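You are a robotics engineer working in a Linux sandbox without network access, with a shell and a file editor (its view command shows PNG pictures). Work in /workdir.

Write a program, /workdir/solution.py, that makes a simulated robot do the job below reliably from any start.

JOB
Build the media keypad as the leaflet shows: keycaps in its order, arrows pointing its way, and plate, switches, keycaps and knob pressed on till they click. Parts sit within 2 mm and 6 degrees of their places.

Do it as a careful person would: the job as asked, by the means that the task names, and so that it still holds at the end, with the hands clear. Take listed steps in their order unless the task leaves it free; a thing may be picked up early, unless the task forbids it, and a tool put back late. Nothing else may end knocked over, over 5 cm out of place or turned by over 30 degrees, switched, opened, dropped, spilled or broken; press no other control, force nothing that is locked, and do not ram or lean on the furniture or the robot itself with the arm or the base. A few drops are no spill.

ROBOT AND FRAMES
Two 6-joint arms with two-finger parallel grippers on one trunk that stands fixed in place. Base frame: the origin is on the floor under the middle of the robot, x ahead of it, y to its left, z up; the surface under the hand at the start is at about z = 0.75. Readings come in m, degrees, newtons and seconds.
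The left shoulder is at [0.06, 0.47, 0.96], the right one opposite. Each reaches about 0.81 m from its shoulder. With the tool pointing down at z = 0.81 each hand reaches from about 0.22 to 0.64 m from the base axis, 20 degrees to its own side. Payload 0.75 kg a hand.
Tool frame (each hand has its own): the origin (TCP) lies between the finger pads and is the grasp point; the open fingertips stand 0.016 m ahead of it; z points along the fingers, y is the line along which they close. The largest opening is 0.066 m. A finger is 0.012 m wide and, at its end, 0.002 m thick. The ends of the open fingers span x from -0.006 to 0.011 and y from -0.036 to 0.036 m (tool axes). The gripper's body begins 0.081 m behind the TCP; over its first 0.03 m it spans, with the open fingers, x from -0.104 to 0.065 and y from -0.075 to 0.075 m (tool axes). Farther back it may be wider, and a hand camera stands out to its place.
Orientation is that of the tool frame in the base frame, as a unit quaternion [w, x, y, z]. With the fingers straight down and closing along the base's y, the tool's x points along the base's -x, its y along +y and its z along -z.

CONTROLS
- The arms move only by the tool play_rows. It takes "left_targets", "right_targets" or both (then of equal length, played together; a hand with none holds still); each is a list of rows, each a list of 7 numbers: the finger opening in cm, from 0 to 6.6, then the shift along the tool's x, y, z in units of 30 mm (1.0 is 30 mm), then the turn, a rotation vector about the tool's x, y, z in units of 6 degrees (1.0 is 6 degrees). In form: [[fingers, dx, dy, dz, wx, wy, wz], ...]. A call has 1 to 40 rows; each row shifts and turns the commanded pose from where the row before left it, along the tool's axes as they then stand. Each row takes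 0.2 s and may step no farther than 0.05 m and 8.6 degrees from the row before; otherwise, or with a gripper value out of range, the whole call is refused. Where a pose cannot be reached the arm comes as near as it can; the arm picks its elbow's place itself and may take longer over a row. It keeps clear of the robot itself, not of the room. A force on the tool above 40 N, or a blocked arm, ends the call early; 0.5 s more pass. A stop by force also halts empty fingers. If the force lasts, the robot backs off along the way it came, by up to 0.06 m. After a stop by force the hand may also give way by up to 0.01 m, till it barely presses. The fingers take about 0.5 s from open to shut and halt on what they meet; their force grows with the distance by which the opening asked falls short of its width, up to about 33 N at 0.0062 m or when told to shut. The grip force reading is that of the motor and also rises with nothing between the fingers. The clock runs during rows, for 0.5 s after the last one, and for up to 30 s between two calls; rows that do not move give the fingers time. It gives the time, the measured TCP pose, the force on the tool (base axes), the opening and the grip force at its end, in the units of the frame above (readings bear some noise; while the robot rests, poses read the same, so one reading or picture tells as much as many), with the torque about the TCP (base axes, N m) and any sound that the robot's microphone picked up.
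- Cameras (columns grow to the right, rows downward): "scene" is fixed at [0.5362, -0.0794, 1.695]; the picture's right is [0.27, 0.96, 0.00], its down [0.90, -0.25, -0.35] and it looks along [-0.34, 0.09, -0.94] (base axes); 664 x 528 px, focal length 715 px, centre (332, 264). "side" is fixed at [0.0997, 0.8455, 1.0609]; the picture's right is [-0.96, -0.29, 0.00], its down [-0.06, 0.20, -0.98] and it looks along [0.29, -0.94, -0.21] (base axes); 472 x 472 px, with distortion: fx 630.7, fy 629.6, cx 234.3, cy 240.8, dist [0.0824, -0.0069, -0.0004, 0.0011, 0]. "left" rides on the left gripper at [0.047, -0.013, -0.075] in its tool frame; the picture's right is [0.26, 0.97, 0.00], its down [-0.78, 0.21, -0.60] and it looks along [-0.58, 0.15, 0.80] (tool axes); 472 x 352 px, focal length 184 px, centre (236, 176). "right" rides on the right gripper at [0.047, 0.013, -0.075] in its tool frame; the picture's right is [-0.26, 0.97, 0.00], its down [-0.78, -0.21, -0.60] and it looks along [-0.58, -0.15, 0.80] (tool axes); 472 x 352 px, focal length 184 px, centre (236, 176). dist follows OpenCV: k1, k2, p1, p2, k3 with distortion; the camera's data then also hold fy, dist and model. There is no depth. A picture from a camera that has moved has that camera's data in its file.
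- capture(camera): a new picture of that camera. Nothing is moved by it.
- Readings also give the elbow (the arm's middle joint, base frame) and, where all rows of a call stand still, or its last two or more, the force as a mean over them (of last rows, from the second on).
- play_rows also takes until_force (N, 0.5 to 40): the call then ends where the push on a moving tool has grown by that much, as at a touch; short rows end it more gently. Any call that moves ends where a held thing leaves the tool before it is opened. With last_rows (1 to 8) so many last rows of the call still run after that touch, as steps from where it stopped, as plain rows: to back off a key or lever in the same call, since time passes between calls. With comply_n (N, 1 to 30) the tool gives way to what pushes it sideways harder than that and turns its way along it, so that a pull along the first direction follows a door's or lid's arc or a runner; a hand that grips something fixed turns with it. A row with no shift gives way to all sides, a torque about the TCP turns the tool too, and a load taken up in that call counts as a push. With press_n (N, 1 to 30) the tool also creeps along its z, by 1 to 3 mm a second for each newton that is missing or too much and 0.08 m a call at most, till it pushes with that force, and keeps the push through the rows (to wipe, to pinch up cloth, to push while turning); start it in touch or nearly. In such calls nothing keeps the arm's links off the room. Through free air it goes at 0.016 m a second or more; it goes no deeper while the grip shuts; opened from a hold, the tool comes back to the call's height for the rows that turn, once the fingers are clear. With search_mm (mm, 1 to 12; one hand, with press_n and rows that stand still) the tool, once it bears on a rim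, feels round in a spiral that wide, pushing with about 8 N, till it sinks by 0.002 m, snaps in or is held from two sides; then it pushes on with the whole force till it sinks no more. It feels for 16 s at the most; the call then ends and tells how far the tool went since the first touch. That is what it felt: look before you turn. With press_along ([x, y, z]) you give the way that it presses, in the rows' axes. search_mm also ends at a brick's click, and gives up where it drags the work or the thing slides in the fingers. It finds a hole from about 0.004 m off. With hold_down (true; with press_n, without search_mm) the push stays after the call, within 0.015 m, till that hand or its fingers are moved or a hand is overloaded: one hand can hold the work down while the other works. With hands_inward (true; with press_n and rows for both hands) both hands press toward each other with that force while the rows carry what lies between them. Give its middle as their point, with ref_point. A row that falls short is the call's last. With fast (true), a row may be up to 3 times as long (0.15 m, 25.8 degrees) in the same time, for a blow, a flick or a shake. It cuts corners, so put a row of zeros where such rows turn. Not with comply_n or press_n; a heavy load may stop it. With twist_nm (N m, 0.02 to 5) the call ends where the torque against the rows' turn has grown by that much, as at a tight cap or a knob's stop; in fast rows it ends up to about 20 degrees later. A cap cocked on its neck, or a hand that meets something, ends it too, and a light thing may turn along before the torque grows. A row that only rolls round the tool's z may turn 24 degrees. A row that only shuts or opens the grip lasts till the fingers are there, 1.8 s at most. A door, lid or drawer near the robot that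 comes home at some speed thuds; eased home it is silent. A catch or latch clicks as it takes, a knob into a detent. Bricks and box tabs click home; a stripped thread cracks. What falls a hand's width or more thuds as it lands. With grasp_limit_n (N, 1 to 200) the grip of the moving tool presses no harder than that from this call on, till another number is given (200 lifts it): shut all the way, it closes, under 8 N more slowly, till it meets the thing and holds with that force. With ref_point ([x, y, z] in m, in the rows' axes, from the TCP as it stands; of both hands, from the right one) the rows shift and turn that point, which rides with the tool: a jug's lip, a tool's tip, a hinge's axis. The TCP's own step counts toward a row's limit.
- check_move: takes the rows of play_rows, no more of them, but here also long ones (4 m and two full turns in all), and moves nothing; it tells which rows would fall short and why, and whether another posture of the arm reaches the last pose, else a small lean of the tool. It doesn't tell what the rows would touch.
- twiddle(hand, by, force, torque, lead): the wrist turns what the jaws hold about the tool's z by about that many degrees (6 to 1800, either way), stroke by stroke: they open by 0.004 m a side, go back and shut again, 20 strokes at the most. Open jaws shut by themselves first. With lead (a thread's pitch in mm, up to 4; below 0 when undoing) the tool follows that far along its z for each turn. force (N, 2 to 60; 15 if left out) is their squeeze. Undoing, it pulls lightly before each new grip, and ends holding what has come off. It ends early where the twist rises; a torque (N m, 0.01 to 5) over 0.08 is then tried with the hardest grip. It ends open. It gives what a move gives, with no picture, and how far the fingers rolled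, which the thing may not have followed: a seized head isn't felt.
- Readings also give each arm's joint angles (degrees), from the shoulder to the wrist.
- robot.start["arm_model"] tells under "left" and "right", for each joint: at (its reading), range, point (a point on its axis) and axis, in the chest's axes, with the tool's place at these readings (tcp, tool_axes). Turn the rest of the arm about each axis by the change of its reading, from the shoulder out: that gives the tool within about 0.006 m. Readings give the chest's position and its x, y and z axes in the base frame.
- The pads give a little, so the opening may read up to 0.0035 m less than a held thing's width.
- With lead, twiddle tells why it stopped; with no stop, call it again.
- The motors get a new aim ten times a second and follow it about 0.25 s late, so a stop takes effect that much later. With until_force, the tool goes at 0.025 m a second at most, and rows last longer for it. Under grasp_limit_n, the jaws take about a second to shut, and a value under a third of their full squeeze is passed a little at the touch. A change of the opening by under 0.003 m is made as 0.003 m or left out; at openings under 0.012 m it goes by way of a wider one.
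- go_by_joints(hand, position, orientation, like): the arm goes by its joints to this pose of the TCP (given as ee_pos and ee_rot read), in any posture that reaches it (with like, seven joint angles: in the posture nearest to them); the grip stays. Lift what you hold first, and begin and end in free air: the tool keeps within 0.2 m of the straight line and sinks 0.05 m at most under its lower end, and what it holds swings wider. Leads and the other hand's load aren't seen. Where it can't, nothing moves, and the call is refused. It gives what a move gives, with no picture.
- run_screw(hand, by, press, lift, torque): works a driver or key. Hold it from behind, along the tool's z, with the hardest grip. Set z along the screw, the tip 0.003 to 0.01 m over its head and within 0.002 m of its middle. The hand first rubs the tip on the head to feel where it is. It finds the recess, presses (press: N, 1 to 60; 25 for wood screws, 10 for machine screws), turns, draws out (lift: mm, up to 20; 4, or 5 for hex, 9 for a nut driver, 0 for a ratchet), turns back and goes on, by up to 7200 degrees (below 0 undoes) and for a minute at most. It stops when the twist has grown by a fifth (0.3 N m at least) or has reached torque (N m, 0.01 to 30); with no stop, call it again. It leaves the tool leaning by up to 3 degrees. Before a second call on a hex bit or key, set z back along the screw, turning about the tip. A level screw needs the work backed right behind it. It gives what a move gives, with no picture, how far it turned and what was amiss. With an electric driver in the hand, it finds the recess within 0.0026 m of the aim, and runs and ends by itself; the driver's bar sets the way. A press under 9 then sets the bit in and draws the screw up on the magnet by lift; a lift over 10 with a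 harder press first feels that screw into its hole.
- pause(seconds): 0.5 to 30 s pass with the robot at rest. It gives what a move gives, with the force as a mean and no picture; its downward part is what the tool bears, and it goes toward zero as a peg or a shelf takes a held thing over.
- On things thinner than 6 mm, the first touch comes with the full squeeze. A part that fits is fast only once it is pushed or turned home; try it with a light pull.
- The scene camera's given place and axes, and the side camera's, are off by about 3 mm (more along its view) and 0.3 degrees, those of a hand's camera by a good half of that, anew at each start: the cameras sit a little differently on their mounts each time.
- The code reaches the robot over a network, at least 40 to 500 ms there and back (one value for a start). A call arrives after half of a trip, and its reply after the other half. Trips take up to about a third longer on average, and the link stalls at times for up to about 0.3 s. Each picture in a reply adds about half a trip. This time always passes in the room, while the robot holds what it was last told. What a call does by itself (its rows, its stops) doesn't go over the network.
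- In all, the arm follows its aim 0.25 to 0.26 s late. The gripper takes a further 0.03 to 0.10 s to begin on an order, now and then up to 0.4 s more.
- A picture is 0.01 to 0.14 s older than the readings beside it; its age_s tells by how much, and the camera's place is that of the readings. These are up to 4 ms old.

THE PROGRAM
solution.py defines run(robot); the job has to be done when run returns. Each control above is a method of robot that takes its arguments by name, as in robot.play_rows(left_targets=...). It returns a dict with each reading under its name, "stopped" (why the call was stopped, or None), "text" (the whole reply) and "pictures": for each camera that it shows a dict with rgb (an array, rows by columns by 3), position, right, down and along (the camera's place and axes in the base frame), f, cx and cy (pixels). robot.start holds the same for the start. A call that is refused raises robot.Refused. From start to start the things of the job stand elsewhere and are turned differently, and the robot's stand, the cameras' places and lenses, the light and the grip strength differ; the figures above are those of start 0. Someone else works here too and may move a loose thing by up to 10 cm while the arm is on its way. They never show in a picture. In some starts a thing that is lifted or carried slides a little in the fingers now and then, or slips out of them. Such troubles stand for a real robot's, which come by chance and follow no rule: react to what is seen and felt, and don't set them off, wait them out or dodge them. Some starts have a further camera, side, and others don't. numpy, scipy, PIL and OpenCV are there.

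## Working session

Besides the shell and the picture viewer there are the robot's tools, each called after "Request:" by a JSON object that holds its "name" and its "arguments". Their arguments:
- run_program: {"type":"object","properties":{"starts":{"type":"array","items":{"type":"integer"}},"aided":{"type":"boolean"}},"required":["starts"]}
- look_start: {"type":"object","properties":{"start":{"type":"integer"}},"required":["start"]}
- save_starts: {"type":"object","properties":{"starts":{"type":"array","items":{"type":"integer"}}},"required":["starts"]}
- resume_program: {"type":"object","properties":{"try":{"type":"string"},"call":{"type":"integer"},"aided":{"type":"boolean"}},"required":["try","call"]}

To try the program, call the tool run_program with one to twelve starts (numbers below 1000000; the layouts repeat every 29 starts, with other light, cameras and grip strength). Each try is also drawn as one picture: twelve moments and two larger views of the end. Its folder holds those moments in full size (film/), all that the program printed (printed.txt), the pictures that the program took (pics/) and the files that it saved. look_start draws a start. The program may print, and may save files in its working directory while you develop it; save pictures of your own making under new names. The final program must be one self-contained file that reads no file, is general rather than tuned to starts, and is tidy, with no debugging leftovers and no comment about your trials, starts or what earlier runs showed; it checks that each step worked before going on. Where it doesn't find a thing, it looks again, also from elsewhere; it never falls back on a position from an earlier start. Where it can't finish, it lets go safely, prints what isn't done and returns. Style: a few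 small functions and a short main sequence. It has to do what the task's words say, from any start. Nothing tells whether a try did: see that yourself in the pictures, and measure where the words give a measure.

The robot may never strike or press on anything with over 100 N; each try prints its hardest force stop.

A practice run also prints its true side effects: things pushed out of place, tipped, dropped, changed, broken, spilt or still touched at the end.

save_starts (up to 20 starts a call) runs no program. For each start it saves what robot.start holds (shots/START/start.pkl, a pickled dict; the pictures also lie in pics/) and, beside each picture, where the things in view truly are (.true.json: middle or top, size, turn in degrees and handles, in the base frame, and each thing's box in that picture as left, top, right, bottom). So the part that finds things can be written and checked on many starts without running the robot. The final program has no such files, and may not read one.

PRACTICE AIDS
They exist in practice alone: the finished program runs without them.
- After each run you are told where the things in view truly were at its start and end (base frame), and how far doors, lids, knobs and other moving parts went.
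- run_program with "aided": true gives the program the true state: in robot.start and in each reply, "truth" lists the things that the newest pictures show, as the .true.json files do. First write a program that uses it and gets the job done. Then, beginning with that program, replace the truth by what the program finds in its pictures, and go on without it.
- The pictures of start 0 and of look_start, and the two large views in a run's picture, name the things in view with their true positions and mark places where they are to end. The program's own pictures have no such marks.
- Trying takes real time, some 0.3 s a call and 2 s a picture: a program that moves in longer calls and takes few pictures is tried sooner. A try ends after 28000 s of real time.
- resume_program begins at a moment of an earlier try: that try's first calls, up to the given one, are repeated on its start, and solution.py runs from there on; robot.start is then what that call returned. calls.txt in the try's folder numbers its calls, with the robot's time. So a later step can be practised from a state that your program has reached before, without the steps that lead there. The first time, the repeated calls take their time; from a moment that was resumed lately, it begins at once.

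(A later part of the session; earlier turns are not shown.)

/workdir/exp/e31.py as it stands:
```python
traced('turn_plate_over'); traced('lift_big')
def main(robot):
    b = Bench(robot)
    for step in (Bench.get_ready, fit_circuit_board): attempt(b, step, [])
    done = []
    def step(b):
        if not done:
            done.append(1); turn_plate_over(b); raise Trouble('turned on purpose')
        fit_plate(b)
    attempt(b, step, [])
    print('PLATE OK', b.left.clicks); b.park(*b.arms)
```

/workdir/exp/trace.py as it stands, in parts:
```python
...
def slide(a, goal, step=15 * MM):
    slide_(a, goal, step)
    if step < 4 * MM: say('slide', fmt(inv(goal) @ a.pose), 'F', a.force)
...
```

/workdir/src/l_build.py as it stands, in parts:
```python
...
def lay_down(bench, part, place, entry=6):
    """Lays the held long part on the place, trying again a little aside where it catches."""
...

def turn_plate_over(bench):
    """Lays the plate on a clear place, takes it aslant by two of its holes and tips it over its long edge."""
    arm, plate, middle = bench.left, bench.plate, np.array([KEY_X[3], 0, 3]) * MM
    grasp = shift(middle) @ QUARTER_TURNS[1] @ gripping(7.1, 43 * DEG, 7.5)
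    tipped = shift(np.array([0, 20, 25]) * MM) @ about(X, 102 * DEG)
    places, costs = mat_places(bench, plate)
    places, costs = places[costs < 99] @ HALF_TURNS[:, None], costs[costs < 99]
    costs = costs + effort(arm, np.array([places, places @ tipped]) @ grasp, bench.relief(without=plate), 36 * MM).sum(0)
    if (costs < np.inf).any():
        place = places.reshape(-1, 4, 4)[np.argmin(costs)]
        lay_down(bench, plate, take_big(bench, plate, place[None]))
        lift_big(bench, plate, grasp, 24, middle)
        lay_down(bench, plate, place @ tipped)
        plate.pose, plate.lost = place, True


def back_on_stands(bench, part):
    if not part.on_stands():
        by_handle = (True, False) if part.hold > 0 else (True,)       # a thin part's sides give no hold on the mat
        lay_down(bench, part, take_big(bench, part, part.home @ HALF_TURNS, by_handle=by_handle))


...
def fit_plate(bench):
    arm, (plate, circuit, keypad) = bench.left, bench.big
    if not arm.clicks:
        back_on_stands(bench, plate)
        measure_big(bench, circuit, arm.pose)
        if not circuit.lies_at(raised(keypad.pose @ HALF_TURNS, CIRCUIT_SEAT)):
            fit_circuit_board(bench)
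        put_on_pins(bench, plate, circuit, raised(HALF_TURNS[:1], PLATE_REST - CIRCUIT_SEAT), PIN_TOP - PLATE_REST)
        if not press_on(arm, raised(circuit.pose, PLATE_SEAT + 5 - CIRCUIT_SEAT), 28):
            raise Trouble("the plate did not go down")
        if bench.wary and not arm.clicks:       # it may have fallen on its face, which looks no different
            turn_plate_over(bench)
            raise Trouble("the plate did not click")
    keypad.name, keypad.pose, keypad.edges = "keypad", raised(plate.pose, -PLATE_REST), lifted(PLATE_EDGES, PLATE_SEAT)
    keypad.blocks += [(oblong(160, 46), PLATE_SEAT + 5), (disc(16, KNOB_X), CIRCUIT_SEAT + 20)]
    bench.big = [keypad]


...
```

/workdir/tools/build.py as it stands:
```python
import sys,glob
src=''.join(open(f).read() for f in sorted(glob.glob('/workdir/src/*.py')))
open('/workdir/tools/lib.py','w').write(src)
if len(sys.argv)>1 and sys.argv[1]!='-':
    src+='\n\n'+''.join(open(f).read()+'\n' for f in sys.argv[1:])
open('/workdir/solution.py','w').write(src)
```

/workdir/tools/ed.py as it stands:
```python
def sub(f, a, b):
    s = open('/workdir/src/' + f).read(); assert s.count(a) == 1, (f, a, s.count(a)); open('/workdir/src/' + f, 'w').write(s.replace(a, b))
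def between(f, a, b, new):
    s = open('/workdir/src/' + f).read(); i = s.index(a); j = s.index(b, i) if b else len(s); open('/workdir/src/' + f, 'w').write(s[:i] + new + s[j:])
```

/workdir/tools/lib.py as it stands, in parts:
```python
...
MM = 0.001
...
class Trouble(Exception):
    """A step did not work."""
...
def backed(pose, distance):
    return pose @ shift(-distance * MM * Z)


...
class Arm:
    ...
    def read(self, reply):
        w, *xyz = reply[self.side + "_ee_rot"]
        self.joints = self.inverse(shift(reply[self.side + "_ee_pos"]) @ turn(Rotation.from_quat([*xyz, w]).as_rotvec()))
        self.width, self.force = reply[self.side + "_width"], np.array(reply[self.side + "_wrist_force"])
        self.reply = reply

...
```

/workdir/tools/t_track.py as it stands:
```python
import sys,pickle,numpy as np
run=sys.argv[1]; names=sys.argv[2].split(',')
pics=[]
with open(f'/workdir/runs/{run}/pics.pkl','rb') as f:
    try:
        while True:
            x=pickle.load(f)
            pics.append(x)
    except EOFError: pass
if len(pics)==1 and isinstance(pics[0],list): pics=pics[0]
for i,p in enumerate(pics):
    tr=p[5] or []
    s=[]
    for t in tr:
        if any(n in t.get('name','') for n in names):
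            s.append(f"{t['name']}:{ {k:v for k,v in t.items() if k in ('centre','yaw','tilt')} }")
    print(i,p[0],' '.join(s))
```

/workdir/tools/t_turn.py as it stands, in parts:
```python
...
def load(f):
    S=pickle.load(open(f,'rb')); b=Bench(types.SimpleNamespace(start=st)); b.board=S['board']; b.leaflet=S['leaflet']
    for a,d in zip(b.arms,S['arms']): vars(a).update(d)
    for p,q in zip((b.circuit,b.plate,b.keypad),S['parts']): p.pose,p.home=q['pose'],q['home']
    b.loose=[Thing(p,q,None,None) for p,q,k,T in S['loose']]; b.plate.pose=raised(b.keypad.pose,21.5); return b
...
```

```bash
cd /workdir; sed -n '/turn_plate_over/,/recover/p' runs/077_start412/out.txt | tail -32 | cut -c1-170; sed -n 1,200p src/d_arm.py
```

```text
   > choose_big_grasp #77 t101  plate False 0
   < choose_big_grasp 1.001 0 [3.5 0.0 16.3 0.0 180.0 0.0] 46 [0. 0. 0.]
   > lift_big #77 t101  plate 46
    > measure_big #77 t101  plate
     measure_big pic5 q0.77 [-0.1 -0.1 0.6 -0.1 -0.2 -0.1]
     measure_big pic5 q0.49 [-1.3 0.1 0.2 0.0 -0.1 -0.1]
    settle 1 [-0.4 0.3 -1.2 -0.1 -0.1 -0.1]
    slide [-0.3 0.6 -0.7 0.0 0.1 0.0] F [ 1.  -1.4  3.4]
    width 0.0454
  < take_big [359.6 232.2 761.0 0.0 0.0 179.8]
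  > lay_down #87 t115  plate
   measure_held_big pic6 q0.75 [-0.0 -0.0 -0.3 0.2 0.0 0.0]
   > lower #91 t120 left 6
    settle 9 [-0.4 0.1 -0.6 -0.1 0.1 -0.2]
    slide [0.1 -0.2 0.6 0.2 -0.1 0.0] F [-5.7  4.4  2.2]
    slide [0.2 0.1 -1.8 -0.0 -0.1 -0.1] F [0.1 0.1 7.2]
   < lower 0.781
  > lift_big #104 t140  plate 24
   > measure_big #104 t140  plate
    measure_big pic7 q0.87 [-0.1 0.1 0.3 0.0 -0.1 0.2]
    measure_big pic7 q0.58 [-0.9 -0.2 0.1 -0.0 -1.0 0.3]
   settle 2 [0.9 -0.4 -0.6 -0.3 -0.2 -0.1]
   slide [-0.0 -1.4 -2.3 -0.4 -0.1 -0.1] F [ 3.4 -6.   7.7]
   width 0.0226
  > lay_down #115 t155  plate
   measure_held_big pic8 q0.67 [0.6 -0.9 0.5 0.4 0.4 -0.1]
   > lower #119 t163 left 6
    settle 4 [0.9 -0.5 0.1 0.1 0.2 0.1]
    slide [-1.0 0.6 -0.7 -0.4 0.0 0.0] F [-5.1  2.   4.2]
    slide [-0.5 0.0 -0.4 -0.4 0.0 0.1] F [-4.4  1.7  4.1]
   < lower -0.394
 > recover #127 t174 
# ---------------------------------------------------------------- the arms

UPPER_ARM, FOREARM, HAND = np.array([0.0595, 0, 0.3]), 0.3, 0.1997
LOWEST = np.array([-170, -100, 28, -120, 14, -170]) * DEG
HIGHEST = np.array([170, 66, 170, 120, 122, 170]) * DEG
SAG = np.array([0, -0.95, -0.55, 0, 0, 0]) * DEG
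FRICTION = np.array([0.28, 0.62, 0.36, 0.13, 0.1, 0.28]) * DEG
USUAL_LEAD = np.array([SAG - FRICTION, SAG + FRICTION])     # of the aim, for joints that turn down and up
STIFFNESS = np.array([43, 265, 227, 10.4, 37.1, 10.4])
FINGERTIP = np.array([3.5, 0, 16]) * MM
ERROR_SPREAD = np.r_[np.array([1, 1, 1, 2.5, 2.5, 3]) * DEG, [2 * MM] * 3, [0.15 * DEG] * 3, 6 * MM, 6 * MM, 2 * MM]


def finger_corners(side, width):
    """The corners of one finger in the tool frame."""
    profile = [(-1.5, 0, 16), (8.5, 0, 16), (-1.5, 2.5, 16), (8.5, 2.5, 16), (-22, 5, -40), (31, 5, -36),
               (-20, 31, -42), (21, 28, -38), (-22, 5, -80), (24, 5, -80), (-22, 33, -80), (33, 33, -55)]
    return (np.array(profile) * MM + [0, width / 2, 0]) * [1, side, 1]


def rows_needed(poses):
    """Into how many rows the way through these evenly spaced poses has to be split."""
    steps = inv(poses[:-1]) @ poses[1:]
    sizes = np.linalg.norm(steps[:, :3, 3], axis=1) / (45 * MM), np.linalg.norm(rotation_vector(steps), axis=1) / (8 * DEG)
    return int(np.max(sizes) * len(steps)) + 1


class Arm:
    """One arm. Its poses are true ones: the readings corrected by the errors that `calibrate` finds."""

    def __init__(self, robot, side):
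        self.robot, self.side = robot, side
        model = robot.start["arm_model"][side]
        self.shoulder = np.add(model["point"][1], robot.start["chest position"])
        self.handed = np.sign(model["axis"][0][2])
        self.error = np.zeros(15)           # joint offsets, camera mount, shift against the board
        self.lead = USUAL_LEAD
        self.read(robot.start)
        self.aim, self.grip, self.clicks = self.joints.copy(), self.width, 0
        self.part, self.held, self.span = None, None, 0     # what is in the hand, its pose there, and its width
        self.shunned = []                   # poses of grasps that were begun and did not succeed
        self.mount = inv(self.forward(self.joints)) @ camera_pose(robot.start["pictures"][side])

    def forward(self, q):
        a = np.moveaxis(q, -1, 0)
        return (shift(self.shoulder) @ about(Z, a[0]) @ about(Y, a[1]) @ shift(UPPER_ARM) @ about(Y, a[2])
                @ shift(FOREARM * Z) @ about(Z, a[3]) @ about(Y, a[4]) @ shift(HAND * Z) @ about(Z, a[5]))

    def inverse(self, pose):
        x, y, z = np.moveaxis(pose[..., :3, 3] - HAND * pose[..., :3, 2] - self.shoulder, -1, 0)
        upper, crank = np.linalg.norm(UPPER_ARM), np.arctan2(UPPER_ARM[0], UPPER_ARM[2])
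        bend = np.arccos(np.clip((x * x + y * y + z * z - upper ** 2 - FOREARM ** 2) / (2 * upper * FOREARM), -1, 1))
        swing = np.arctan2(y, x)
        pitch = np.arctan2(np.hypot(x, y), z) - np.arctan2(FOREARM * np.sin(bend), upper + FOREARM * np.cos(bend))
        wrist = about(Y, -pitch - bend) @ about(Z, -swing) @ pose
        return np.stack([swing, pitch - crank, bend + crank, np.arctan2(wrist[..., 1, 2], wrist[..., 0, 2]),
                         tilt_of(wrist), np.arctan2(wrist[..., 2, 1], -wrist[..., 2, 0])], -1)

    def true_pose(self, q, error=None):
        error = self.error if error is None else error
        return shift(error[12:]) @ self.forward(q + error[:6])

    def true_mount(self, error=None):
        error = self.error if error is None else error
        return shift(error[6:9]) @ self.mount @ turn(error[9:12])

    def joints_for(self, pose):
        return self.inverse(shift(-self.error[12:]) @ pose) - self.error[:6]

    def reaches(self, pose):
        q = self.joints_for(pose)
        return ((q > LOWEST) & (q < HIGHEST)).all(-1)

    @property
    def pose(self):
        return self.true_pose(self.joints)

    def read(self, reply):
        w, *xyz = reply[self.side + "_ee_rot"]
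        self.joints = self.inverse(shift(reply[self.side + "_ee_pos"]) @ turn(Rotation.from_quat([*xyz, w]).as_rotvec()))
        self.width, self.force = reply[self.side + "_width"], np.array(reply[self.side + "_wrist_force"])
        self.reply = reply

    def snap(self):
        """A picture of the hand camera, and the joints at which it was taken."""
        picture = self.robot.capture(camera=self.side)["pictures"][self.side]
        return picture, self.joints

    def view(self, picture, q):
        fingers = [carry(inv(self.true_mount()), finger_corners(side, self.width)) for side in (-1, 1)]
        return View(picture, self.true_pose(q) @ self.true_mount(), fingers)

    def look(self):
        return self.view(*self.snap())

    def aim_for(self, q, sense=0):
        """The aim that brings the joints to q against weight and friction, when they turn in this sense (-1 to 1)."""
        reach = gap(backed(self.forward(q), HAND / MM)[..., :3, 3], self.shoulder)
        load = 1 + np.multiply.outer((reach - 0.4) / 0.55, [0, 1, 1, 0, 0, 0])
        return q + load * (self.lead.mean(0) + sense * (self.lead[1] - self.lead[0]) / 2)

    def order(self, control, aim, **arguments):
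        """Calls one of the robot's controls that leaves the joints with this aim."""
        try:
            reply = control(**arguments)
        except self.robot.Refused as refusal:
            raise Declined(f"the {self.side} arm refused a move: {refusal}")
        self.read(reply)
        self.clicks += any(sound in reply["text"] for sound in ("snap", "click"))
        self.aim = self.joints if reply["stopped"] else aim
        if reply["stopped"]:
            raise Stopped(f"the {self.side} arm was stopped: {reply['stopped']}")

    def swing(self, q):
        """Goes to these joint angles, all joints together."""
        aim = self.aim_for(q)
        pose, d = self.forward(aim), aim / DEG * [self.handed, 1, 1, self.handed, 1, self.handed]
        *xyz, w = Rotation.from_matrix(pose[:3, :3]).as_quat()
        try:
            self.order(self.robot.go_by_joints, aim, hand=self.side, position=pose[:3, 3].tolist(), orientation=[w, *xyz],
                       like=[*d[:2], 0, *d[2:]])
        except Declined:
            self.play([aim])

    def play(self, aims):
        """Plays rows through these joint aims, with more rows between those that lie far apart."""
        path = [self.aim]
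        for aim in aims:
            path += list(np.linspace(path[-1], aim, rows_needed(self.forward(np.linspace(path[-1], aim, 9))) + 1)[1:])
        for first in range(0, len(path) - 1, 40):
            poses = self.forward(np.array(path[first:first + 41]))
            steps = inv(poses[:-1]) @ poses[1:]
            rows = np.c_[np.full(len(steps), min(self.grip * 100, 6.6)), steps[:, :3, 3] / 0.03, rotation_vector(steps) / (6 * DEG)]
            self.order(self.robot.play_rows, path[first + len(steps)], **{self.side + "_targets": rows.tolist()})

    def slide(self, goal, step=15 * MM):
        """Goes straight to the goal."""
        start = self.pose
        swivel, way = rotation_vector(goal @ inv(start)), goal[:3, 3] - start[:3, 3]
        count = int(np.clip(np.ceil(max(np.linalg.norm(way) / step, np.linalg.norm(swivel) / (6 * DEG))), 1, 39))
        share = np.linspace(0, 1, count + 1)[:, None]
        path = self.joints_for(moved_to(turn(share * swivel) @ start, start[:3, 3] + share * way))
        self.play(self.aim_for(path[1:], np.clip(np.diff(path, axis=0) * count / (0.1 * DEG), -1, 1)))

    def settle(self, goal, onward, within=0.7 * MM):
        """Comes to rest at the goal with each joint turning as it will on its way onward, and learns from each miss."""
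        q = self.joints_for(goal)
        way = self.joints_for(moved_to(goal, goal[:3, 3] + 4.5 * MM * onward)) - q
        sense = np.sign(way + np.array([1, 0, 0, 1, 0, 1]) * 0.1 * DEG)
        back = q - 0.7 * way - sense * 0.25 * DEG
        for gain in (0.65, 0.5, 0.4, 0.3, 0.3, 0.3, 0.3, 0.3, 0.3):
            self.play([self.aim_for(back, -1.3 * sense)] * 2 + list(self.aim_for(np.linspace(back, q, 4)[1:], sense)))
            lead = self.lead + gain * np.clip(q - self.joints, -DEG, DEG) * np.where([sense < 0, sense > 0], 1, 0.3)
            self.lead = np.clip(lead, USUAL_LEAD - 1.5 * DEG, USUAL_LEAD + 1.5 * DEG)
            miss = (goal - self.pose)[:3, 3]
            if np.linalg.norm(miss - 0.7 * (miss @ onward) * onward) < within:
                break

    def push(self, rest, force, rows=4):
        """Aims the soft joints past `rest` so that the fingertips press straight down with this force."""
        tips = carry(self.true_pose(rest + np.vstack([np.zeros(6), np.eye(6) * 1e-4])), FINGERTIP)
        aim = self.aim_for(rest) - force * (tips[1:, 2] - tips[0, 2]) / 1e-4 / STIFFNESS
        self.play(np.linspace(self.aim, aim, rows + 1)[1:])

    def set_grip(self, width):
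        self.grip = width
        self.play([self.aim])

    def holds(self):
        return self.part is not None and self.span - 3.6 < self.width / MM < self.span + 1.5

    def check_hold(self):
        if not self.holds():
            raise Trouble(f"the {self.part.name} is not in the {self.side} hand as it should be")

    def take(self, part, pose, width, middle):
        """Shuts the fingers on a bit of the part that lies at this pose; they centre that bit between them."""
        self.set_grip(0)
        held = inv(self.pose) @ pose
        self.part, self.held, self.span = part, shift(-carry(held, middle) * Y) @ held, width
        self.check_hold()
        self.shunned.pop()

    def release(self):
        self.part = None
        self.set_grip((self.span + 11) * MM)
```

```bash
cd /workdir; cat > solution.py <<'EOF'
import numpy as np
from scipy.spatial.transform import Rotation
def run(robot):
    w,*v = robot.start['left_ee_rot']; R = Rotation.from_quat([*v,w]).as_matrix()
    print('tool z', R[:,2].round(2), 'x', R[:,0].round(2), robot.start['left_ee_pos'])
    def show(tag):
        r = robot.capture(camera='left')
        print(tag, r['left_ee_pos'], r['left_width'], [(t['centre'], t.get('tilt')) for t in r['truth'] if 'plate' in t['name']])
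    show('held')
    robot.play_rows(left_targets=[[2.8,0,0,0,0,0,0]]); show('open 28')
    robot.play_rows(left_targets=[[3.5,0,0,0,0,0,0]]); show('open 35')
    for i in range(6):
        robot.play_rows(left_targets=[[3.5,0,0,-0.15,0,0,0]]); show('back')
EOF
python3 - <<'EOF'
import pickle
P=pickle.load(open('/workdir/runs/077_start412/pics.pkl','rb'))
print(P[8][5][:1] if isinstance(P[8][5],list) else list(P[8][5].items())[:2])
EOF
```

```text
[{'name': 'keypad case', 'centre': [0.361, 0.129, 0.774], 'size': [0.16, 0.046, 0.026], 'yaw': 174.0, 'tilt': 0, 'foot_top_z': [0.761, 0.786]}]
```

Request:
{"name": "resume_program", "arguments": {"try": "077_start412", "call": 125, "aided": true}}

```text
start 412: the program crashed; ended at 173 s after 1 calls; force stops 0; side effects: kp plate is still touched; picture: runs/078_start412/film.png
truly, at the start (base frame, m): keypad case middle [0.361, 0.129, 0.774], turned 174.0 degrees; keypad circuit board middle [0.385, 0.255, 0.779], turned -90.0 degrees; switch plate middle [0.295, 0.255, 0.771], turned -90.0 degrees; key switch middle [0.238, -0.094, 0.768], turned -22.0 degrees; key switch middle [0.213, -0.158, 0.757], turned -7.0 degrees; key switch middle [0.239, 0.018, 0.768], turned -154.0 degrees; key switch middle [0.437, -0.187, 0.768], turned -46.0 degrees; key switch middle [0.262, -0.198, 0.768], turned -73.0 degrees; keycap middle [0.387, -0.221, 0.765], turned 140.0 degrees; keycap middle [0.442, -0.065, 0.765], turned 162.0 degrees; keycap middle [0.311, -0.091, 0.765], turned 66.0 degrees; keycap middle [0.303, 0.027, 0.765], turned 156.0 degrees; keycap middle [0.344, 0.029, 0.765], turned -78.0 degrees; knurled knob middle [0.407, -0.044, 0.769], turned 93.0 degrees; project board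 middle [0.34, 0.06, 0.759], turned -90.0 degrees; leaflet middle [0.568, 0.06, 0.883], turned -90.0 degrees
truly, at the end (base frame, m): keypad case middle [0.361, 0.129, 0.774], turned 174.0 degrees; keypad circuit board middle [0.361, 0.129, 0.79], turned 174.0 degrees; switch plate middle [0.359, 0.22, 0.784], turned 180.0 degrees; key switch middle [0.238, -0.094, 0.768], turned -22.0 degrees; key switch middle [0.213, -0.158, 0.757], turned -7.0 degrees; key switch middle [0.239, 0.018, 0.768], turned -154.0 degrees; key switch middle [0.437, -0.187, 0.768], turned -46.0 degrees; key switch middle [0.262, -0.198, 0.768], turned -73.0 degrees; keycap middle [0.387, -0.221, 0.765], turned 140.0 degrees; keycap middle [0.442, -0.065, 0.765], turned 162.0 degrees; keycap middle [0.311, -0.091, 0.765], turned 66.0 degrees; keycap middle [0.303, 0.027, 0.765], turned 156.0 degrees; keycap middle [0.344, 0.029, 0.765], turned -78.0 degrees; knurled knob middle [0.407, -0.044, 0.769], turned 93.0 degrees; project board middle [0.34, 0.06, 0.759], turned -90.0 degrees; steel parts dish middle [0.373, 0.449, 0.771], turned 1.0 degrees
tool z [-0.03 -0.84 -0.55] x [ 0.05  0.55 -0.84] [0.3431, 0.2309, 0.785]
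Traceback (most recent call last):
  File "solution.py", line 9, in run
    show('held')
    ~~~~^^^^^^^^
  File "solution.py", line 8, in show
    print(tag, r['left_ee_pos'], r['left_width'], [(t['centre'], t.get('tilt')) for t in r['truth'] if 'plate' in t['name']])
               ~^^^^^^^^^^^^^^^
KeyError: 'left_ee_pos'
```

```bash
cd /workdir; sed -i "s/print(tag, r\['left_ee_pos'\], r\['left_width'\], /print(tag, /" solution.py
```

```text
(no output)
```

Request:
{"name": "resume_program", "arguments": {"try": "077_start412", "call": 125, "aided": true}}

```text
start 412: the program ran to its end; ended at 181 s after 17 calls; force stops 0; side effects: kp plate is still touched; picture: runs/079_start412/film.png
truly, at the start (base frame, m): keypad case middle [0.361, 0.129, 0.774], turned 174.0 degrees; keypad circuit board middle [0.385, 0.255, 0.779], turned -90.0 degrees; switch plate middle [0.295, 0.255, 0.771], turned -90.0 degrees; key switch middle [0.238, -0.094, 0.768], turned -22.0 degrees; key switch middle [0.213, -0.158, 0.757], turned -7.0 degrees; key switch middle [0.239, 0.018, 0.768], turned -154.0 degrees; key switch middle [0.437, -0.187, 0.768], turned -46.0 degrees; key switch middle [0.262, -0.198, 0.768], turned -73.0 degrees; keycap middle [0.387, -0.221, 0.765], turned 140.0 degrees; keycap middle [0.442, -0.065, 0.765], turned 162.0 degrees; keycap middle [0.311, -0.091, 0.765], turned 66.0 degrees; keycap middle [0.303, 0.027, 0.765], turned 156.0 degrees; keycap middle [0.344, 0.029, 0.765], turned -78.0 degrees; knurled knob middle [0.407, -0.044, 0.769], turned 93.0 degrees; project board middle [0.34, 0.06, 0.759], turned -90.0 degrees; leaflet middle [0.568, 0.06, 0.883], turned -90.0 degrees
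truly, at the end (base frame, m): keypad case middle [0.361, 0.129, 0.774], turned 174.0 degrees; keypad circuit board middle [0.361, 0.129, 0.79], turned 174.0 degrees; switch plate middle [0.359, 0.227, 0.782], turned 179.0 degrees; key switch middle [0.238, -0.094, 0.768], turned -22.0 degrees; key switch middle [0.213, -0.158, 0.757], turned -7.0 degrees; key switch middle [0.239, 0.018, 0.768], turned -154.0 degrees; key switch middle [0.437, -0.187, 0.768], turned -46.0 degrees; key switch middle [0.262, -0.198, 0.768], turned -73.0 degrees; keycap middle [0.387, -0.221, 0.765], turned 140.0 degrees; keycap middle [0.442, -0.065, 0.765], turned 162.0 degrees; keycap middle [0.311, -0.091, 0.765], turned 66.0 degrees; keycap middle [0.303, 0.027, 0.765], turned 156.0 degrees; keycap middle [0.344, 0.029, 0.765], turned -78.0 degrees; knurled knob middle [0.407, -0.044, 0.769], turned 93.0 degrees; project board middle [0.34, 0.06, 0.759], turned -90.0 degrees; steel parts dish middle [0.373, 0.449, 0.771], turned 1.0 degrees
tool z [-0.03 -0.84 -0.55] x [ 0.05  0.55 -0.84] [0.3431, 0.2309, 0.785]
held [([0.358, 0.22, 0.784], 102)]
open 28 [([0.358, 0.219, 0.784], 101)]
open 35 [([0.358, 0.219, 0.784], 101)]
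back [([0.358, 0.221, 0.784], 106)]
back [([0.359, 0.224, 0.783], 111)]
back [([0.359, 0.224, 0.783], 111)]
back [([0.359, 0.224, 0.784], 109)]
back [([0.359, 0.226, 0.783], 114)]
back [([0.359, 0.227, 0.782], 118)]
```

```bash
cd /workdir/tools; python3 - <<'EOF'
from ed import *
sub('l_build.py','''        lay_down(bench, plate, place @ tipped)
        plate.pose, plate.lost = place, True
''','''        lay_down(bench, plate, place @ tipped)
        plate.pose, plate.lost = place, True
        arm.slide(backed(arm.pose, 35), 5 * MM)     # it leans on the fingertips and sinks as they leave
''')
EOF
cd ..; python3 tools/build.py exp/trace.py exp/e31.py; wc -l solution.py
```

```text
1981 solution.py
```

Request:
{"name": "run_program", "arguments": {"starts": [412,417,419,420,424,425], "aided": true}}

```text
start 412: the program ran to its end; ended at 881 s after 615 calls; force stops 5, the hardest at 42 N; side effects: kp plate is still touched; picture: runs/080_start412/film.png
truly, at the start (base frame, m): keypad case middle [0.361, 0.129, 0.774], turned 174.0 degrees; keypad circuit board middle [0.385, 0.255, 0.779], turned -90.0 degrees; switch plate middle [0.295, 0.255, 0.771], turned -90.0 degrees; key switch middle [0.238, -0.094, 0.768], turned -22.0 degrees; key switch middle [0.213, -0.158, 0.757], turned -7.0 degrees; key switch middle [0.239, 0.018, 0.768], turned -154.0 degrees; key switch middle [0.437, -0.187, 0.768], turned -46.0 degrees; key switch middle [0.262, -0.198, 0.768], turned -73.0 degrees; keycap middle [0.387, -0.221, 0.765], turned 140.0 degrees; keycap middle [0.442, -0.065, 0.765], turned 162.0 degrees; keycap middle [0.311, -0.091, 0.765], turned 66.0 degrees; keycap middle [0.303, 0.027, 0.765], turned 156.0 degrees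; keycap middle [0.344, 0.029, 0.765], turned -78.0 degrees; knurled knob middle [0.407, -0.044, 0.769], turned 93.0 degrees; project board middle [0.34, 0.06, 0.759], turned -90.0 degrees; leaflet middle [0.568, 0.06, 0.883], turned -90.0 degrees
truly, at the end (base frame, m): keypad case middle [0.36, 0.13, 0.774], turned 174.0 degrees; keypad circuit board middle [0.357, 0.235, 0.771], turned -179.0 degrees; switch plate middle [0.284, 0.249, 0.774], turned -89.0 degrees; key switch middle [0.238, -0.094, 0.768], turned -22.0 degrees; key switch middle [0.213, -0.158, 0.757], turned -7.0 degrees; key switch middle [0.239, 0.018, 0.768], turned -154.0 degrees; key switch middle [0.437, -0.187, 0.768], turned -46.0 degrees; key switch middle [0.262, -0.198, 0.768], turned -73.0 degrees; keycap middle [0.387, -0.221, 0.765], turned 140.0 degrees; keycap middle [0.442, -0.066, 0.765], turned 162.0 degrees; keycap middle [0.311, -0.091, 0.765], turned 66.0 degrees; keycap middle [0.303, 0.027, 0.765], turned 156.0 degrees; keycap middle [0.344, 0.029, 0.765], turned -78.0 degrees; knurled knob middle [0.407, -0.044, 0.769], turned 93.0 degrees; project board middle [0.341, 0.06, 0.759], turned -90.0 degrees; steel parts dish middle [0.373, 0.449, 0.771], turned 1.0 degrees
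#190 the plate does not lie on its pins
#267 the plate did not go down
#497 the plate did not click
#543 the circuit board is no longer where it was
#575 the left arm was stopped: stopped in row 5 (left hand): the force on the tool passed its limit at 42 N (the readings are from after the stop); the commanded pose is now the measured one
#595 the left arm was stopped: stopped in row 5 (left hand): the force on the tool passed its limit at 41 N (the readings are from after the stop); the commanded pose is now the measured one
#615 the left arm was stopped: stopped in row 5 (left hand): the force on the tool passed its limit at 40 N (the readings are from after the stop); the commanded pose is now the measured one
GAVE UP the left arm was stopped: stopped in row 5 (left hand): the force on the tool passed its limit at 40 N (the readings are from after the stop); the commanded pose is now the measured one
end #615

start 417: the program ran to its end; ended at 311 s after 175 calls; force stops 0; side effects: none; picture: runs/080_start417/film.png
truly, at the start (base frame, m): keypad case middle [0.395, 0.11, 0.774], turned -90.0 degrees; keypad circuit board middle [0.385, 0.305, 0.779], turned -90.0 degrees; switch plate middle [0.295, 0.305, 0.771], turned -90.0 degrees; key switch middle [0.381, 0.001, 0.768], turned 171.0 degrees; key switch middle [0.345, -0.117, 0.768], turned -145.0 degrees; key switch middle [0.376, -0.158, 0.768], turned 86.0 degrees; key switch middle [0.237, -0.083, 0.768], turned 12.0 degrees; key switch middle [0.28, -0.198, 0.758], turned 12.0 degrees; keycap middle [0.307, 0.051, 0.765], turned -9.0 degrees; keycap middle [0.443, 0.02, 0.765], turned 129.0 degrees; keycap middle [0.461, 0.087, 0.754], turned -179.0 degrees; keycap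 middle [0.243, 0.072, 0.765], turned -136.0 degrees; keycap middle [0.328, -0.174, 0.765], turned 126.0 degrees; knurled knob middle [0.433, -0.101, 0.769], turned -124.0 degrees; project board middle [0.34, 0.11, 0.759], turned -90.0 degrees; leaflet middle [0.568, 0.11, 0.883], turned -90.0 degrees
truly, at the end (base frame, m): keypad case middle [0.395, 0.11, 0.774], turned -90.0 degrees; keypad circuit board middle [0.395, 0.11, 0.79], turned 90.0 degrees; switch plate middle [0.395, 0.11, 0.784], turned 90.0 degrees; key switch middle [0.381, 0.001, 0.768], turned 171.0 degrees; key switch middle [0.345, -0.117, 0.768], turned -145.0 degrees; key switch middle [0.376, -0.158, 0.768], turned 86.0 degrees; key switch middle [0.237, -0.083, 0.768], turned 12.0 degrees; key switch middle [0.28, -0.198, 0.758], turned 12.0 degrees; keycap middle [0.307, 0.051, 0.765], turned -9.0 degrees; keycap middle [0.443, 0.02, 0.765], turned 129.0 degrees; keycap middle [0.461, 0.087, 0.754], turned -179.0 degrees; keycap middle [0.243, 0.072, 0.765], turned -136.0 degrees; keycap middle [0.328, -0.174, 0.765], turned 126.0 degrees; knurled knob middle [0.433, -0.101, 0.769], turned -124.0 degrees; ruler middle [0.248, 0.588, 0.751], turned -91.0 degrees; steel parts dish middle [0.371, 0.501, 0.771], turned -1.0 degrees
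#87 the left arm was stopped: stopped in row 12 (left hand): the held thing left the tool; the commanded pose is now the measured one
PLATE OK 1
end #175

start 419: the program ran to its end; ended at 368 s after 262 calls; force stops 0; side effects: none; picture: runs/080_start419/film.png
truly, at the start (base frame, m): keypad case middle [0.391, 0.101, 0.774], turned -7.0 degrees; keypad circuit board middle [0.435, 0.255, 0.779], turned -90.0 degrees; switch plate middle [0.345, 0.255, 0.771], turned -90.0 degrees; key switch middle [0.411, -0.063, 0.768], turned -60.0 degrees; key switch middle [0.313, -0.076, 0.769], turned -88.0 degrees; key switch middle [0.44, -0.194, 0.768], turned 46.0 degrees; key switch middle [0.362, -0.022, 0.768], turned -172.0 degrees; key switch middle [0.304, -0.152, 0.768], turned 115.0 degrees; keycap middle [0.414, -0.24, 0.762], turned -156.0 degrees; keycap middle [0.295, -0.02, 0.765], turned 36.0 degrees; keycap middle [0.387, -0.172, 0.765], turned 69.0 degrees; keycap middle [0.3, -0.109, 0.765], turned 105.0 degrees; keycap middle [0.292, -0.205, 0.765], turned -72.0 degrees; knurled knob middle [0.347, -0.213, 0.769], turned 106.0 degrees; project board middle [0.39, 0.06, 0.759], turned -90.0 degrees; leaflet middle [0.618, 0.06, 0.883], turned -90.0 degrees
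truly, at the end (base frame, m): keypad case middle [0.391, 0.102, 0.774], turned -6.0 degrees; keypad circuit board middle [0.391, 0.101, 0.79], turned 174.0 degrees; switch plate middle [0.391, 0.102, 0.784], turned 174.0 degrees; key switch middle [0.411, -0.063, 0.768], turned -60.0 degrees; key switch middle [0.313, -0.076, 0.769], turned -88.0 degrees; key switch middle [0.44, -0.194, 0.768], turned 46.0 degrees; key switch middle [0.362, -0.022, 0.768], turned -172.0 degrees; key switch middle [0.304, -0.152, 0.768], turned 115.0 degrees; keycap middle [0.415, -0.241, 0.762], turned -156.0 degrees; keycap middle [0.295, -0.02, 0.765], turned 36.0 degrees; keycap middle [0.387, -0.172, 0.765], turned 69.0 degrees; keycap middle [0.3, -0.109, 0.765], turned 105.0 degrees; keycap middle [0.292, -0.205, 0.765], turned -72.0 degrees; knurled knob middle [0.347, -0.213, 0.769], turned 106.0 degrees; ruler middle [0.308, 0.564, 0.751], turned -93.0 degrees; steel parts dish middle [0.43, 0.46, 0.771], turned 0.0 degrees
#192 the plate does not lie on its pins
PLATE OK 1
end #262

start 420: the program ran to its end; ended at 319 s after 206 calls; force stops 0; side effects: none; picture: runs/080_start420/film.png
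truly, at the start (base frame, m): keypad case middle [0.267, 0.228, 0.774], turned 89.0 degrees; keypad circuit board middle [0.385, 0.405, 0.779], turned -90.0 degrees; switch plate middle [0.295, 0.405, 0.771], turned -90.0 degrees; key switch middle [0.315, -0.035, 0.768], turned 6.0 degrees; key switch middle [0.422, 0.007, 0.768], turned -104.0 degrees; key switch middle [0.459, 0.072, 0.757], turned -99.0 degrees; key switch middle [0.343, -0.083, 0.768], turned -35.0 degrees; key switch middle [0.22, 0.01, 0.758], turned 115.0 degrees; keycap middle [0.286, -0.114, 0.754], turned -90.0 degrees; keycap middle [0.313, 0.02, 0.765], turned 168.0 degrees; keycap middle [0.244, -0.046, 0.765], turned -13.0 degrees; keycap middle [0.438, -0.063, 0.765], turned 152.0 degrees; keycap middle [0.379, -0.077, 0.765], turned 63.0 degrees; knurled knob middle [0.365, -0.009, 0.769], turned 141.0 degrees; project board middle [0.34, 0.21, 0.759], turned -90.0 degrees; leaflet middle [0.568, 0.21, 0.883], turned -90.0 degrees
truly, at the end (base frame, m): keypad case middle [0.267, 0.228, 0.774], turned 89.0 degrees; keypad circuit board middle [0.268, 0.228, 0.79], turned -91.0 degrees; switch plate middle [0.267, 0.228, 0.784], turned -91.0 degrees; key switch middle [0.315, -0.035, 0.768], turned 6.0 degrees; key switch middle [0.422, 0.007, 0.768], turned -104.0 degrees; key switch middle [0.459, 0.072, 0.757], turned -99.0 degrees; key switch middle [0.343, -0.083, 0.768], turned -35.0 degrees; key switch middle [0.22, 0.01, 0.758], turned 115.0 degrees; keycap middle [0.286, -0.114, 0.754], turned -90.0 degrees; keycap middle [0.313, 0.02, 0.765], turned 168.0 degrees; keycap middle [0.244, -0.046, 0.765], turned -13.0 degrees; keycap middle [0.438, -0.063, 0.765],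 turned 152.0 degrees; keycap middle [0.379, -0.077, 0.765], turned 63.0 degrees; knurled knob middle [0.365, -0.009, 0.769], turned 141.0 degrees; steel parts dish middle [0.38, 0.61, 0.771], turned 0.0 degrees; ruler middle [0.251, 0.696, 0.751], turned -90.0 degrees
PLATE OK 1
end #206

start 424: the program ran to its end; ended at 476 s after 322 calls; force stops 1, the hardest at 43 N; side effects: none; picture: runs/080_start424/film.png
truly, at the start (base frame, m): keypad case middle [0.279, 0.146, 0.774], turned 45.0 degrees; keypad circuit board middle [0.385, 0.355, 0.779], turned -90.0 degrees; switch plate middle [0.295, 0.355, 0.771], turned -90.0 degrees; key switch middle [0.292, -0.113, 0.768], turned -111.0 degrees; key switch middle [0.46, -0.004, 0.757], turned 104.0 degrees; key switch middle [0.385, 0.026, 0.768], turned -178.0 degrees; key switch middle [0.355, -0.059, 0.768], turned -132.0 degrees; key switch middle [0.456, -0.138, 0.757], turned 136.0 degrees; keycap middle [0.413, -0.071, 0.765], turned -136.0 degrees; keycap middle [0.437, 0.132, 0.765], turned -124.0 degrees; keycap middle [0.436, 0.08, 0.765], turned -7.0 degrees; keycap middle [0.396, -0.162, 0.754], turned -34.0 degrees; keycap middle [0.313, -0.055, 0.765], turned 1.0 degrees; knurled knob middle [0.25, -0.101, 0.769], turned -112.0 degrees; project board middle [0.34, 0.16, 0.759], turned -90.0 degrees; leaflet middle [0.568, 0.16, 0.883], turned -90.0 degrees
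truly, at the end (base frame, m): keypad case middle [0.279, 0.146, 0.774], turned 45.0 degrees; keypad circuit board middle [0.279, 0.146, 0.79], turned -135.0 degrees; switch plate middle [0.279, 0.146, 0.784], turned -135.0 degrees; key switch middle [0.292, -0.113, 0.768], turned -111.0 degrees; key switch middle [0.46, -0.004, 0.757], turned 104.0 degrees; key switch middle [0.385, 0.026, 0.768], turned -178.0 degrees; key switch middle [0.355, -0.059, 0.768], turned -132.0 degrees; key switch middle [0.456, -0.138, 0.757], turned 136.0 degrees; keycap middle [0.413, -0.071, 0.765], turned -136.0 degrees; keycap middle [0.437, 0.132, 0.765], turned -124.0 degrees; keycap middle [0.436, 0.08, 0.765], turned -7.0 degrees; keycap middle [0.396, -0.162, 0.754], turned -34.0 degrees; keycap middle [0.313, -0.055, 0.765], turned 1.0 degrees; knurled knob middle [0.25, -0.101, 0.769], turned -112.0 degrees; steel parts dish middle [0.376, 0.556, 0.771], turned -3.0 degrees; ruler middle [0.241, 0.628, 0.751], turned -89.0 degrees
#203 the plate did not go down
PLATE OK 1
end #322

start 425: the program ran to its end; ended at 666 s after 374 calls; force stops 2, the hardest at 45 N; side effects: none; picture: runs/080_start425/film.png
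truly, at the start (base frame, m): keypad case middle [0.444, 0.155, 0.774], turned -90.0 degrees; keypad circuit board middle [0.435, 0.35, 0.779], turned -90.0 degrees; switch plate middle [0.345, 0.351, 0.771], turned -90.0 degrees; key switch middle [0.441, 0.046, 0.768], turned -146.0 degrees; key switch middle [0.458, -0.102, 0.768], turned -37.0 degrees; key switch middle [0.341, -0.191, 0.757], turned -1.0 degrees; key switch middle [0.302, 0.024, 0.768], turned 73.0 degrees; key switch middle [0.332, -0.081, 0.77], turned -90.0 degrees; keycap middle [0.396, 0.043, 0.765], turned 129.0 degrees; keycap middle [0.404, -0.033, 0.765], turned 132.0 degrees; keycap middle [0.396, 0.086, 0.765], turned 37.0 degrees; keycap middle [0.355, 0.126, 0.765], turned -95.0 degrees; keycap middle [0.297, -0.09, 0.765], turned -30.0 degrees; knurled knob middle [0.385, -0.131, 0.769], turned 67.0 degrees; project board middle [0.389, 0.155, 0.759], turned -90.0 degrees; leaflet middle [0.618, 0.16, 0.883], turned -90.0 degrees
truly, at the end (base frame, m): keypad case middle [0.431, 0.155, 0.774], turned -89.0 degrees; keypad circuit board middle [0.432, 0.155, 0.79], turned 91.0 degrees; switch plate middle [0.379, 0.326, 0.784], turned -175.0 degrees; key switch middle [0.442, 0.046, 0.768], turned -147.0 degrees; key switch middle [0.458, -0.103, 0.768], turned -37.0 degrees; key switch middle [0.341, -0.191, 0.757], turned -1.0 degrees; key switch middle [0.302, 0.024, 0.768], turned 73.0 degrees; key switch middle [0.333, -0.082, 0.77], turned -90.0 degrees; keycap middle [0.396, 0.043, 0.765], turned 129.0 degrees; keycap middle [0.404, -0.033, 0.765], turned 132.0 degrees; keycap middle [0.396, 0.086, 0.765], turned 37.0 degrees; keycap middle [0.355, 0.125, 0.765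], turned -95.0 degrees; keycap middle [0.298, -0.09, 0.765], turned -30.0 degrees; knurled knob middle [0.385, -0.131, 0.769], turned 67.0 degrees; project board middle [0.389, 0.155, 0.759], turned -90.0 degrees; leaflet middle [0.618, 0.16, 0.883], turned -90.0 degrees
#157 the plate is not in the left hand as it should be
#195 the plate is not in the left hand as it should be
#240 the plate is not in the left hand as it should be
#285 the plate is not in the left hand as it should be
#330 the plate is not in the left hand as it should be
#331 the left arm was stopped: stopped in row 1 (left hand): the force on the tool passed its limit at 45 N (the readings are from after the stop); the commanded pose is now the measured one
#374 the left arm was stopped: stopped in row 4 (left hand): the force on the tool passed its limit at 40 N (the readings are from after the stop); the commanded pose is now the measured one
GAVE UP the left arm was stopped: stopped in row 4 (left hand): the force on the tool passed its limit at 40 N (the readings are from after the stop); the commanded pose is now the measured one
end #374
```

```bash
cd /workdir/tools; for s in 412 419 420 424 425; do echo == $s; python3 t_track.py 080_start$s plate | awk '{print $1,$2,$(NF-6),$(NF-5),$(NF-4),$(NF-2),$NF}' | sed -n '8,$p' | awk '{k=$3$4$5$6$7; if(k!=p) print; p=k}'; done
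```

```text
== 412
7 measure_big [0.357, 0.235, 0.763], -180.0, 0}
8 lay_down [0.358, 0.22, 0.795], 179.0, 102}
9 scene [0.357, 0.243, 0.763], 178.0, 180}
13 lay_down [0.295, 0.256, 0.785], -89.0, 180}
14 measure_big [0.294, 0.255, 0.771], -90.0, 180}
17 lay_down [0.36, 0.13, 0.793], 175.0, 179}
18 measure_big [0.361, 0.129, 0.787], 174.0, 178}
21 lay_down [0.295, 0.254, 0.782], -90.0, 177}
22 measure_big [0.294, 0.255, 0.771], -90.0, 180}
25 lay_down [0.36, 0.132, 0.795], 174.0, 180}
26 measure_big [0.361, 0.129, 0.784], 174.0, 180}
29 lay_down [0.295, 0.254, 0.784], -90.0, 178}
30 measure_big [0.296, 0.254, 0.771], -90.0, 180}
33 lay_down [0.36, 0.131, 0.795], 173.0, 180}
34 measure_big [0.36, 0.13, 0.784], 174.0, 180}
36 lay_down [0.359, 0.234, 0.778], -180.0, 179}
37 lower [0.356, 0.236, 0.775], -180.0, 178}
38 lower [0.355, 0.237, 0.774], -180.0, 178}
39 lower [0.356, 0.234, 0.777], -179.0, 178}
40 lower [0.356, 0.236, 0.776], -180.0, 177}
41 lower [0.355, 0.238, 0.774], -179.0, 177}
42 lower [0.355, 0.237, 0.776], -180.0, 178}
43 lower [0.356, 0.238, 0.775], -179.0, 177}
44 lower [0.357, 0.236, 0.777], -179.0, 178}
45 lower [0.355, 0.237, 0.775], -179.0, 177}
46 lower [0.355, 0.237, 0.775], -179.0, 178}
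47 lower [0.356, 0.236, 0.778], -179.0, 178}
48 lower [0.358, 0.237, 0.775], -180.0, 179}
49 measure_big [0.359, 0.237, 0.768], -180.0, 178}
50 lay_down [0.356, 0.22, 0.794], 180.0, 78}
51 scene [0.361, 0.204, 0.771], -175.0, 180}
55 lay_down [0.293, 0.255, 0.784], -90.0, 180}
56 measure_big [0.293, 0.255, 0.779], -87.0, 154}
61 measure_big [0.289, 0.252, 0.78], -88.0, 165}
62 measure_big [0.284, 0.251, 0.775], -87.0, 154}
63 scene [0.284, 0.25, 0.774], -88.0, 154}
66 scene [0.284, 0.249, 0.774], -88.0, 155}
== 419
7 measure_big [0.376, 0.22, 0.763], 120.0, 0}
8 lay_down [0.362, 0.213, 0.796], 120.0, 101}
9 scene [0.358, 0.216, 0.77], 103.0, 5}
13 lay_down [0.345, 0.255, 0.784], 90.0, 0}
14 measure_big [0.344, 0.256, 0.771], 90.0, 0}
17 lay_down [0.39, 0.102, 0.792], 174.0, 0}
18 measure_big [0.391, 0.101, 0.787], 173.0, 2}
21 lay_down [0.345, 0.255, 0.785], -90.0, 2}
22 measure_big [0.345, 0.255, 0.771], -90.0, 0}
25 lay_down [0.39, 0.103, 0.791], 174.0, 1}
26 measure_big [0.391, 0.101, 0.785], 174.0, 0}
== 420
7 measure_big [0.357, 0.394, 0.763], -180.0, 0}
8 lay_down [0.359, 0.378, 0.796], 180.0, 102}
9 scene [0.355, 0.358, 0.771], 174.0, 11}
13 lay_down [0.295, 0.405, 0.784], 90.0, 0}
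14 measure_big [0.293, 0.405, 0.771], 90.0, 0}
17 lay_down [0.267, 0.228, 0.794], -91.0, 0}
18 measure_big [0.267, 0.228, 0.785], -91.0, 0}
== 424
7 measure_big [0.351, 0.255, 0.763], 180.0, 0}
8 lay_down [0.35, 0.239, 0.797], 179.0, 102}
9 scene [0.349, 0.226, 0.773], 169.0, 24}
13 lay_down [0.294, 0.355, 0.784], 90.0, 0}
14 measure_big [0.293, 0.356, 0.771], 90.0, 0}
17 lay_down [0.277, 0.148, 0.796], -135.0, 2}
18 measure_big [0.278, 0.146, 0.788], -136.0, 3}
19 scene [0.279, 0.146, 0.788], -136.0, 3}
21 lay_down [0.295, 0.354, 0.784], -90.0, 2}
22 measure_big [0.296, 0.354, 0.771], -90.0, 0}
31 lay_down [0.28, 0.148, 0.793], -135.0, 1}
32 measure_big [0.279, 0.146, 0.785], -135.0, 0}
== 425
7 measure_big [0.376, 0.339, 0.763], 180.0, 0}
8 lay_down [0.377, 0.322, 0.798], 179.0, 102}
9 scene [0.379, 0.326, 0.784], -175.0, 90}
14 scene [0.378, 0.326, 0.784], -175.0, 90}
28 scene [0.378, 0.327, 0.784], -175.0, 90}
35 scene [0.378, 0.326, 0.784], -175.0, 90}
42 scene [0.379, 0.326, 0.784], -175.0, 90}
```

```bash
cd /workdir; grep -v "settle\|slide\|choose_big\| pic" runs/080_start412/out.txt | sed -n '22,150p' | cut -c1-150
```

```text
  < take_big [359.6 232.2 761.0 0.0 0.0 179.8]
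  > lay_down #86 t110  plate
   > lower #90 t115 left 6
   < lower 1.794
  > lift_big #98 t126  plate 24
   > measure_big #98 t126  plate
   width 0.0226
  > lay_down #108 t140  plate
   > lower #112 t147 left 6
   < lower -0.748
 > recover #119 t158 
  > free_hands #119 t158 
  > find_big #121 t160  plate
   > survey #121 t160 
   < survey 
  > survey #132 t184 
  < survey 
 > fit_plate #136 t191 
  > back_on_stands #136 t191  plate
   > take_big #136 t191  plate
    > lift_big #136 t191  plate 46
     > measure_big #136 t191  plate
     width 0.0456
   < take_big [296.7 251.4 769.0 -0.0 -0.0 -90.2]
   > lay_down #150 t210  plate
    > lower #154 t215 left 6
    < lower 0.352
  > measure_big #159 t222  circuit board
  > put_on_pins #162 t224  plate circuit board 3.500
   > take_big #162 t224  plate circuit board
    > measure_big #162 t224  circuit board
    > lift_big #165 t233  plate 46
     > measure_big #165 t233  plate
     width 0.0451
   < take_big [363.7 125.3 782.8 -0.1 -0.1 173.9]
   > lay_down #175 t246  plate 3.500
    > lower #179 t252 left 3.500
    < lower 0.724
   > measure_big #187 t263  plate
   TROUBLE the plate does not lie on its pins
 > recover #190 t265 
  > free_hands #190 t265 
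  > survey #192 t268 
  < survey 
 > fit_plate #199 t278 
  > back_on_stands #199 t278  plate
   > take_big #199 t278  plate
    > lift_big #199 t278  plate 46
     > measure_big #199 t278  plate
     width 0.0454
   < take_big [296.7 251.4 769.0 -0.0 -0.0 -90.2]
   > lay_down #210 t296  plate
    > lower #214 t301 left 6
    < lower 0.207
  > measure_big #220 t310  circuit board
  > put_on_pins #223 t313  plate circuit board 3.500
   > take_big #223 t313  plate circuit board
    > measure_big #223 t313  circuit board
    > lift_big #226 t317  plate 46
     > measure_big #226 t317  plate
     width 0.0454
   < take_big [362.2 126.5 782.4 0.3 0.3 173.8]
   > lay_down #236 t331  plate 3.500
    > lower #240 t336 left 3.500
    < lower -0.899
   > measure_big #249 t350  plate
  > press_on #252 t351 left 28
   push 14 [-0.0 -0.3 0.1 -0.0 -0.1 0.0] F [-1.5  2.1  9.7]
   push 20 [-0.0 -0.2 0.1 -0.1 -0.1 0.0] F [ 6.5 -7.1 16.4]
   push 26 [-0.0 -0.2 0.2 -0.1 -0.1 -0.0] F [ 5.5 -6.1 21.9]
   push 32 [-0.1 -0.4 0.2 -0.1 0.0 -0.0] F [ 2.8 -3.2 25.7]
   push 38 [-0.1 -0.4 0.2 -0.1 0.0 -0.0] F [ 6.8 -7.2 30.2]
   push 44 [-0.2 -0.4 0.3 -0.1 0.0 -0.0] F [ 3.4 -3.9 35.8]
   !! 265 [] stopped in row 3 (left hand): the force on the tool passed its limit at 41 N (the readings are from after the stop); the commanded pose i
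   push 0 [0.6 0.1 -1.6 -0.0 -0.0 -0.1] F [-0.7  1.4 -5.1]
  < press_on False
  TROUBLE the plate did not go down
 > recover #267 t372 
  > free_hands #267 t372 
  > survey #269 t374 
  < survey 
 > fit_plate #276 t384 
  > back_on_stands #276 t384  plate
   > take_big #276 t384  plate
    > lift_big #276 t384  plate 46
     > measure_big #276 t384  plate
     width 0.0451
   < take_big [296.7 251.4 769.0 -0.0 -0.0 -90.2]
   > lay_down #287 t402  plate
    > lower #291 t407 left 6
    < lower 0.499
  > measure_big #298 t417  circuit board
  > put_on_pins #301 t420  plate circuit board 3.500
   > take_big #301 t420  plate circuit board
    > measure_big #301 t420  circuit board
    > lift_big #304 t424  plate 46
     > measure_big #304 t424  plate
     width 0.0454
   < take_big [361.8 127.3 782.9 0.1 0.5 173.8]
   > lay_down #315 t440  plate 3.500
    > lower #319 t445 left 3.500
    < lower -0.820
   > measure_big #326 t455  plate
  > press_on #329 t457 left 28
   push 14 [-0.0 -0.2 -0.0 -0.1 -0.1 0.0] F [ 5.  -6.1 10.2]
   push 20 [-0.0 -0.3 0.1 -0.1 -0.1 -0.0] F [ 5.  -5.2 14.2]
   push 26 [-0.1 -0.4 0.1 -0.1 0.0 0.1] F [ 2.9 -2.9 20.5]
   push 32 [-0.1 -0.5 0.2 -0.1 0.0 0.1] F [ 0.5  0.3 25. ]
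   push 38 [-0.1 -0.5 0.2 -0.1 0.0 0.1] F [ 0.3 -1.4 29.5]
   push 44 [-0.1 -0.5 0.3 -0.1 0.0 0.1] F [ 4.4 -4.1 36.8]
   !! 342 [] stopped in row 3 (left hand): the force on the tool passed its limit at 40 N (the readings are from after the stop); the commanded pose i
   push 0 [0.6 0.9 -2.4 -0.1 -0.1 -0.1] F [-0.3  1.5 -4.7]
  < press_on True
  > turn_plate_over #344 t477 
   > take_big #344 t477  plate
    > lift_big #344 t477  plate 46
     > measure_big #344 t477  plate
     width 0.0454
   < take_big [359.6 232.2 761.0 0.0 0.0 179.8]
   > lay_down #355 t494  plate
    > lower #359 t498 left 6
    < lower 4.208
    > lower #372 t517 left 6
    < lower 4.236
    > lower #377 t522 left 6
    < lower 4.164
    > lower #386 t534 left 6
    < lower 4.145
    > lower #396 t548 left 6
```

```bash
cd /workdir; cp -r src bak/src_0300; cd tools; python3 - <<'EOF'
from ed import *
s=open('../src/l_build.py').read()
a=s.index('def turn_plate_over'); b=s.index('def back_on_stands')
s=s[:a]+s[b:]
s=s.replace('''        if bench.wary and not arm.clicks:       # it may have fallen on its face, which looks no different
            turn_plate_over(bench)
            raise Trouble("the plate did not click")
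''','')
open('../src/l_build.py','w').write(s)
EOF
cd ..; python3 tools/build.py exp/trace.py; wc -l solution.py
```

```text
1949 solution.py
```

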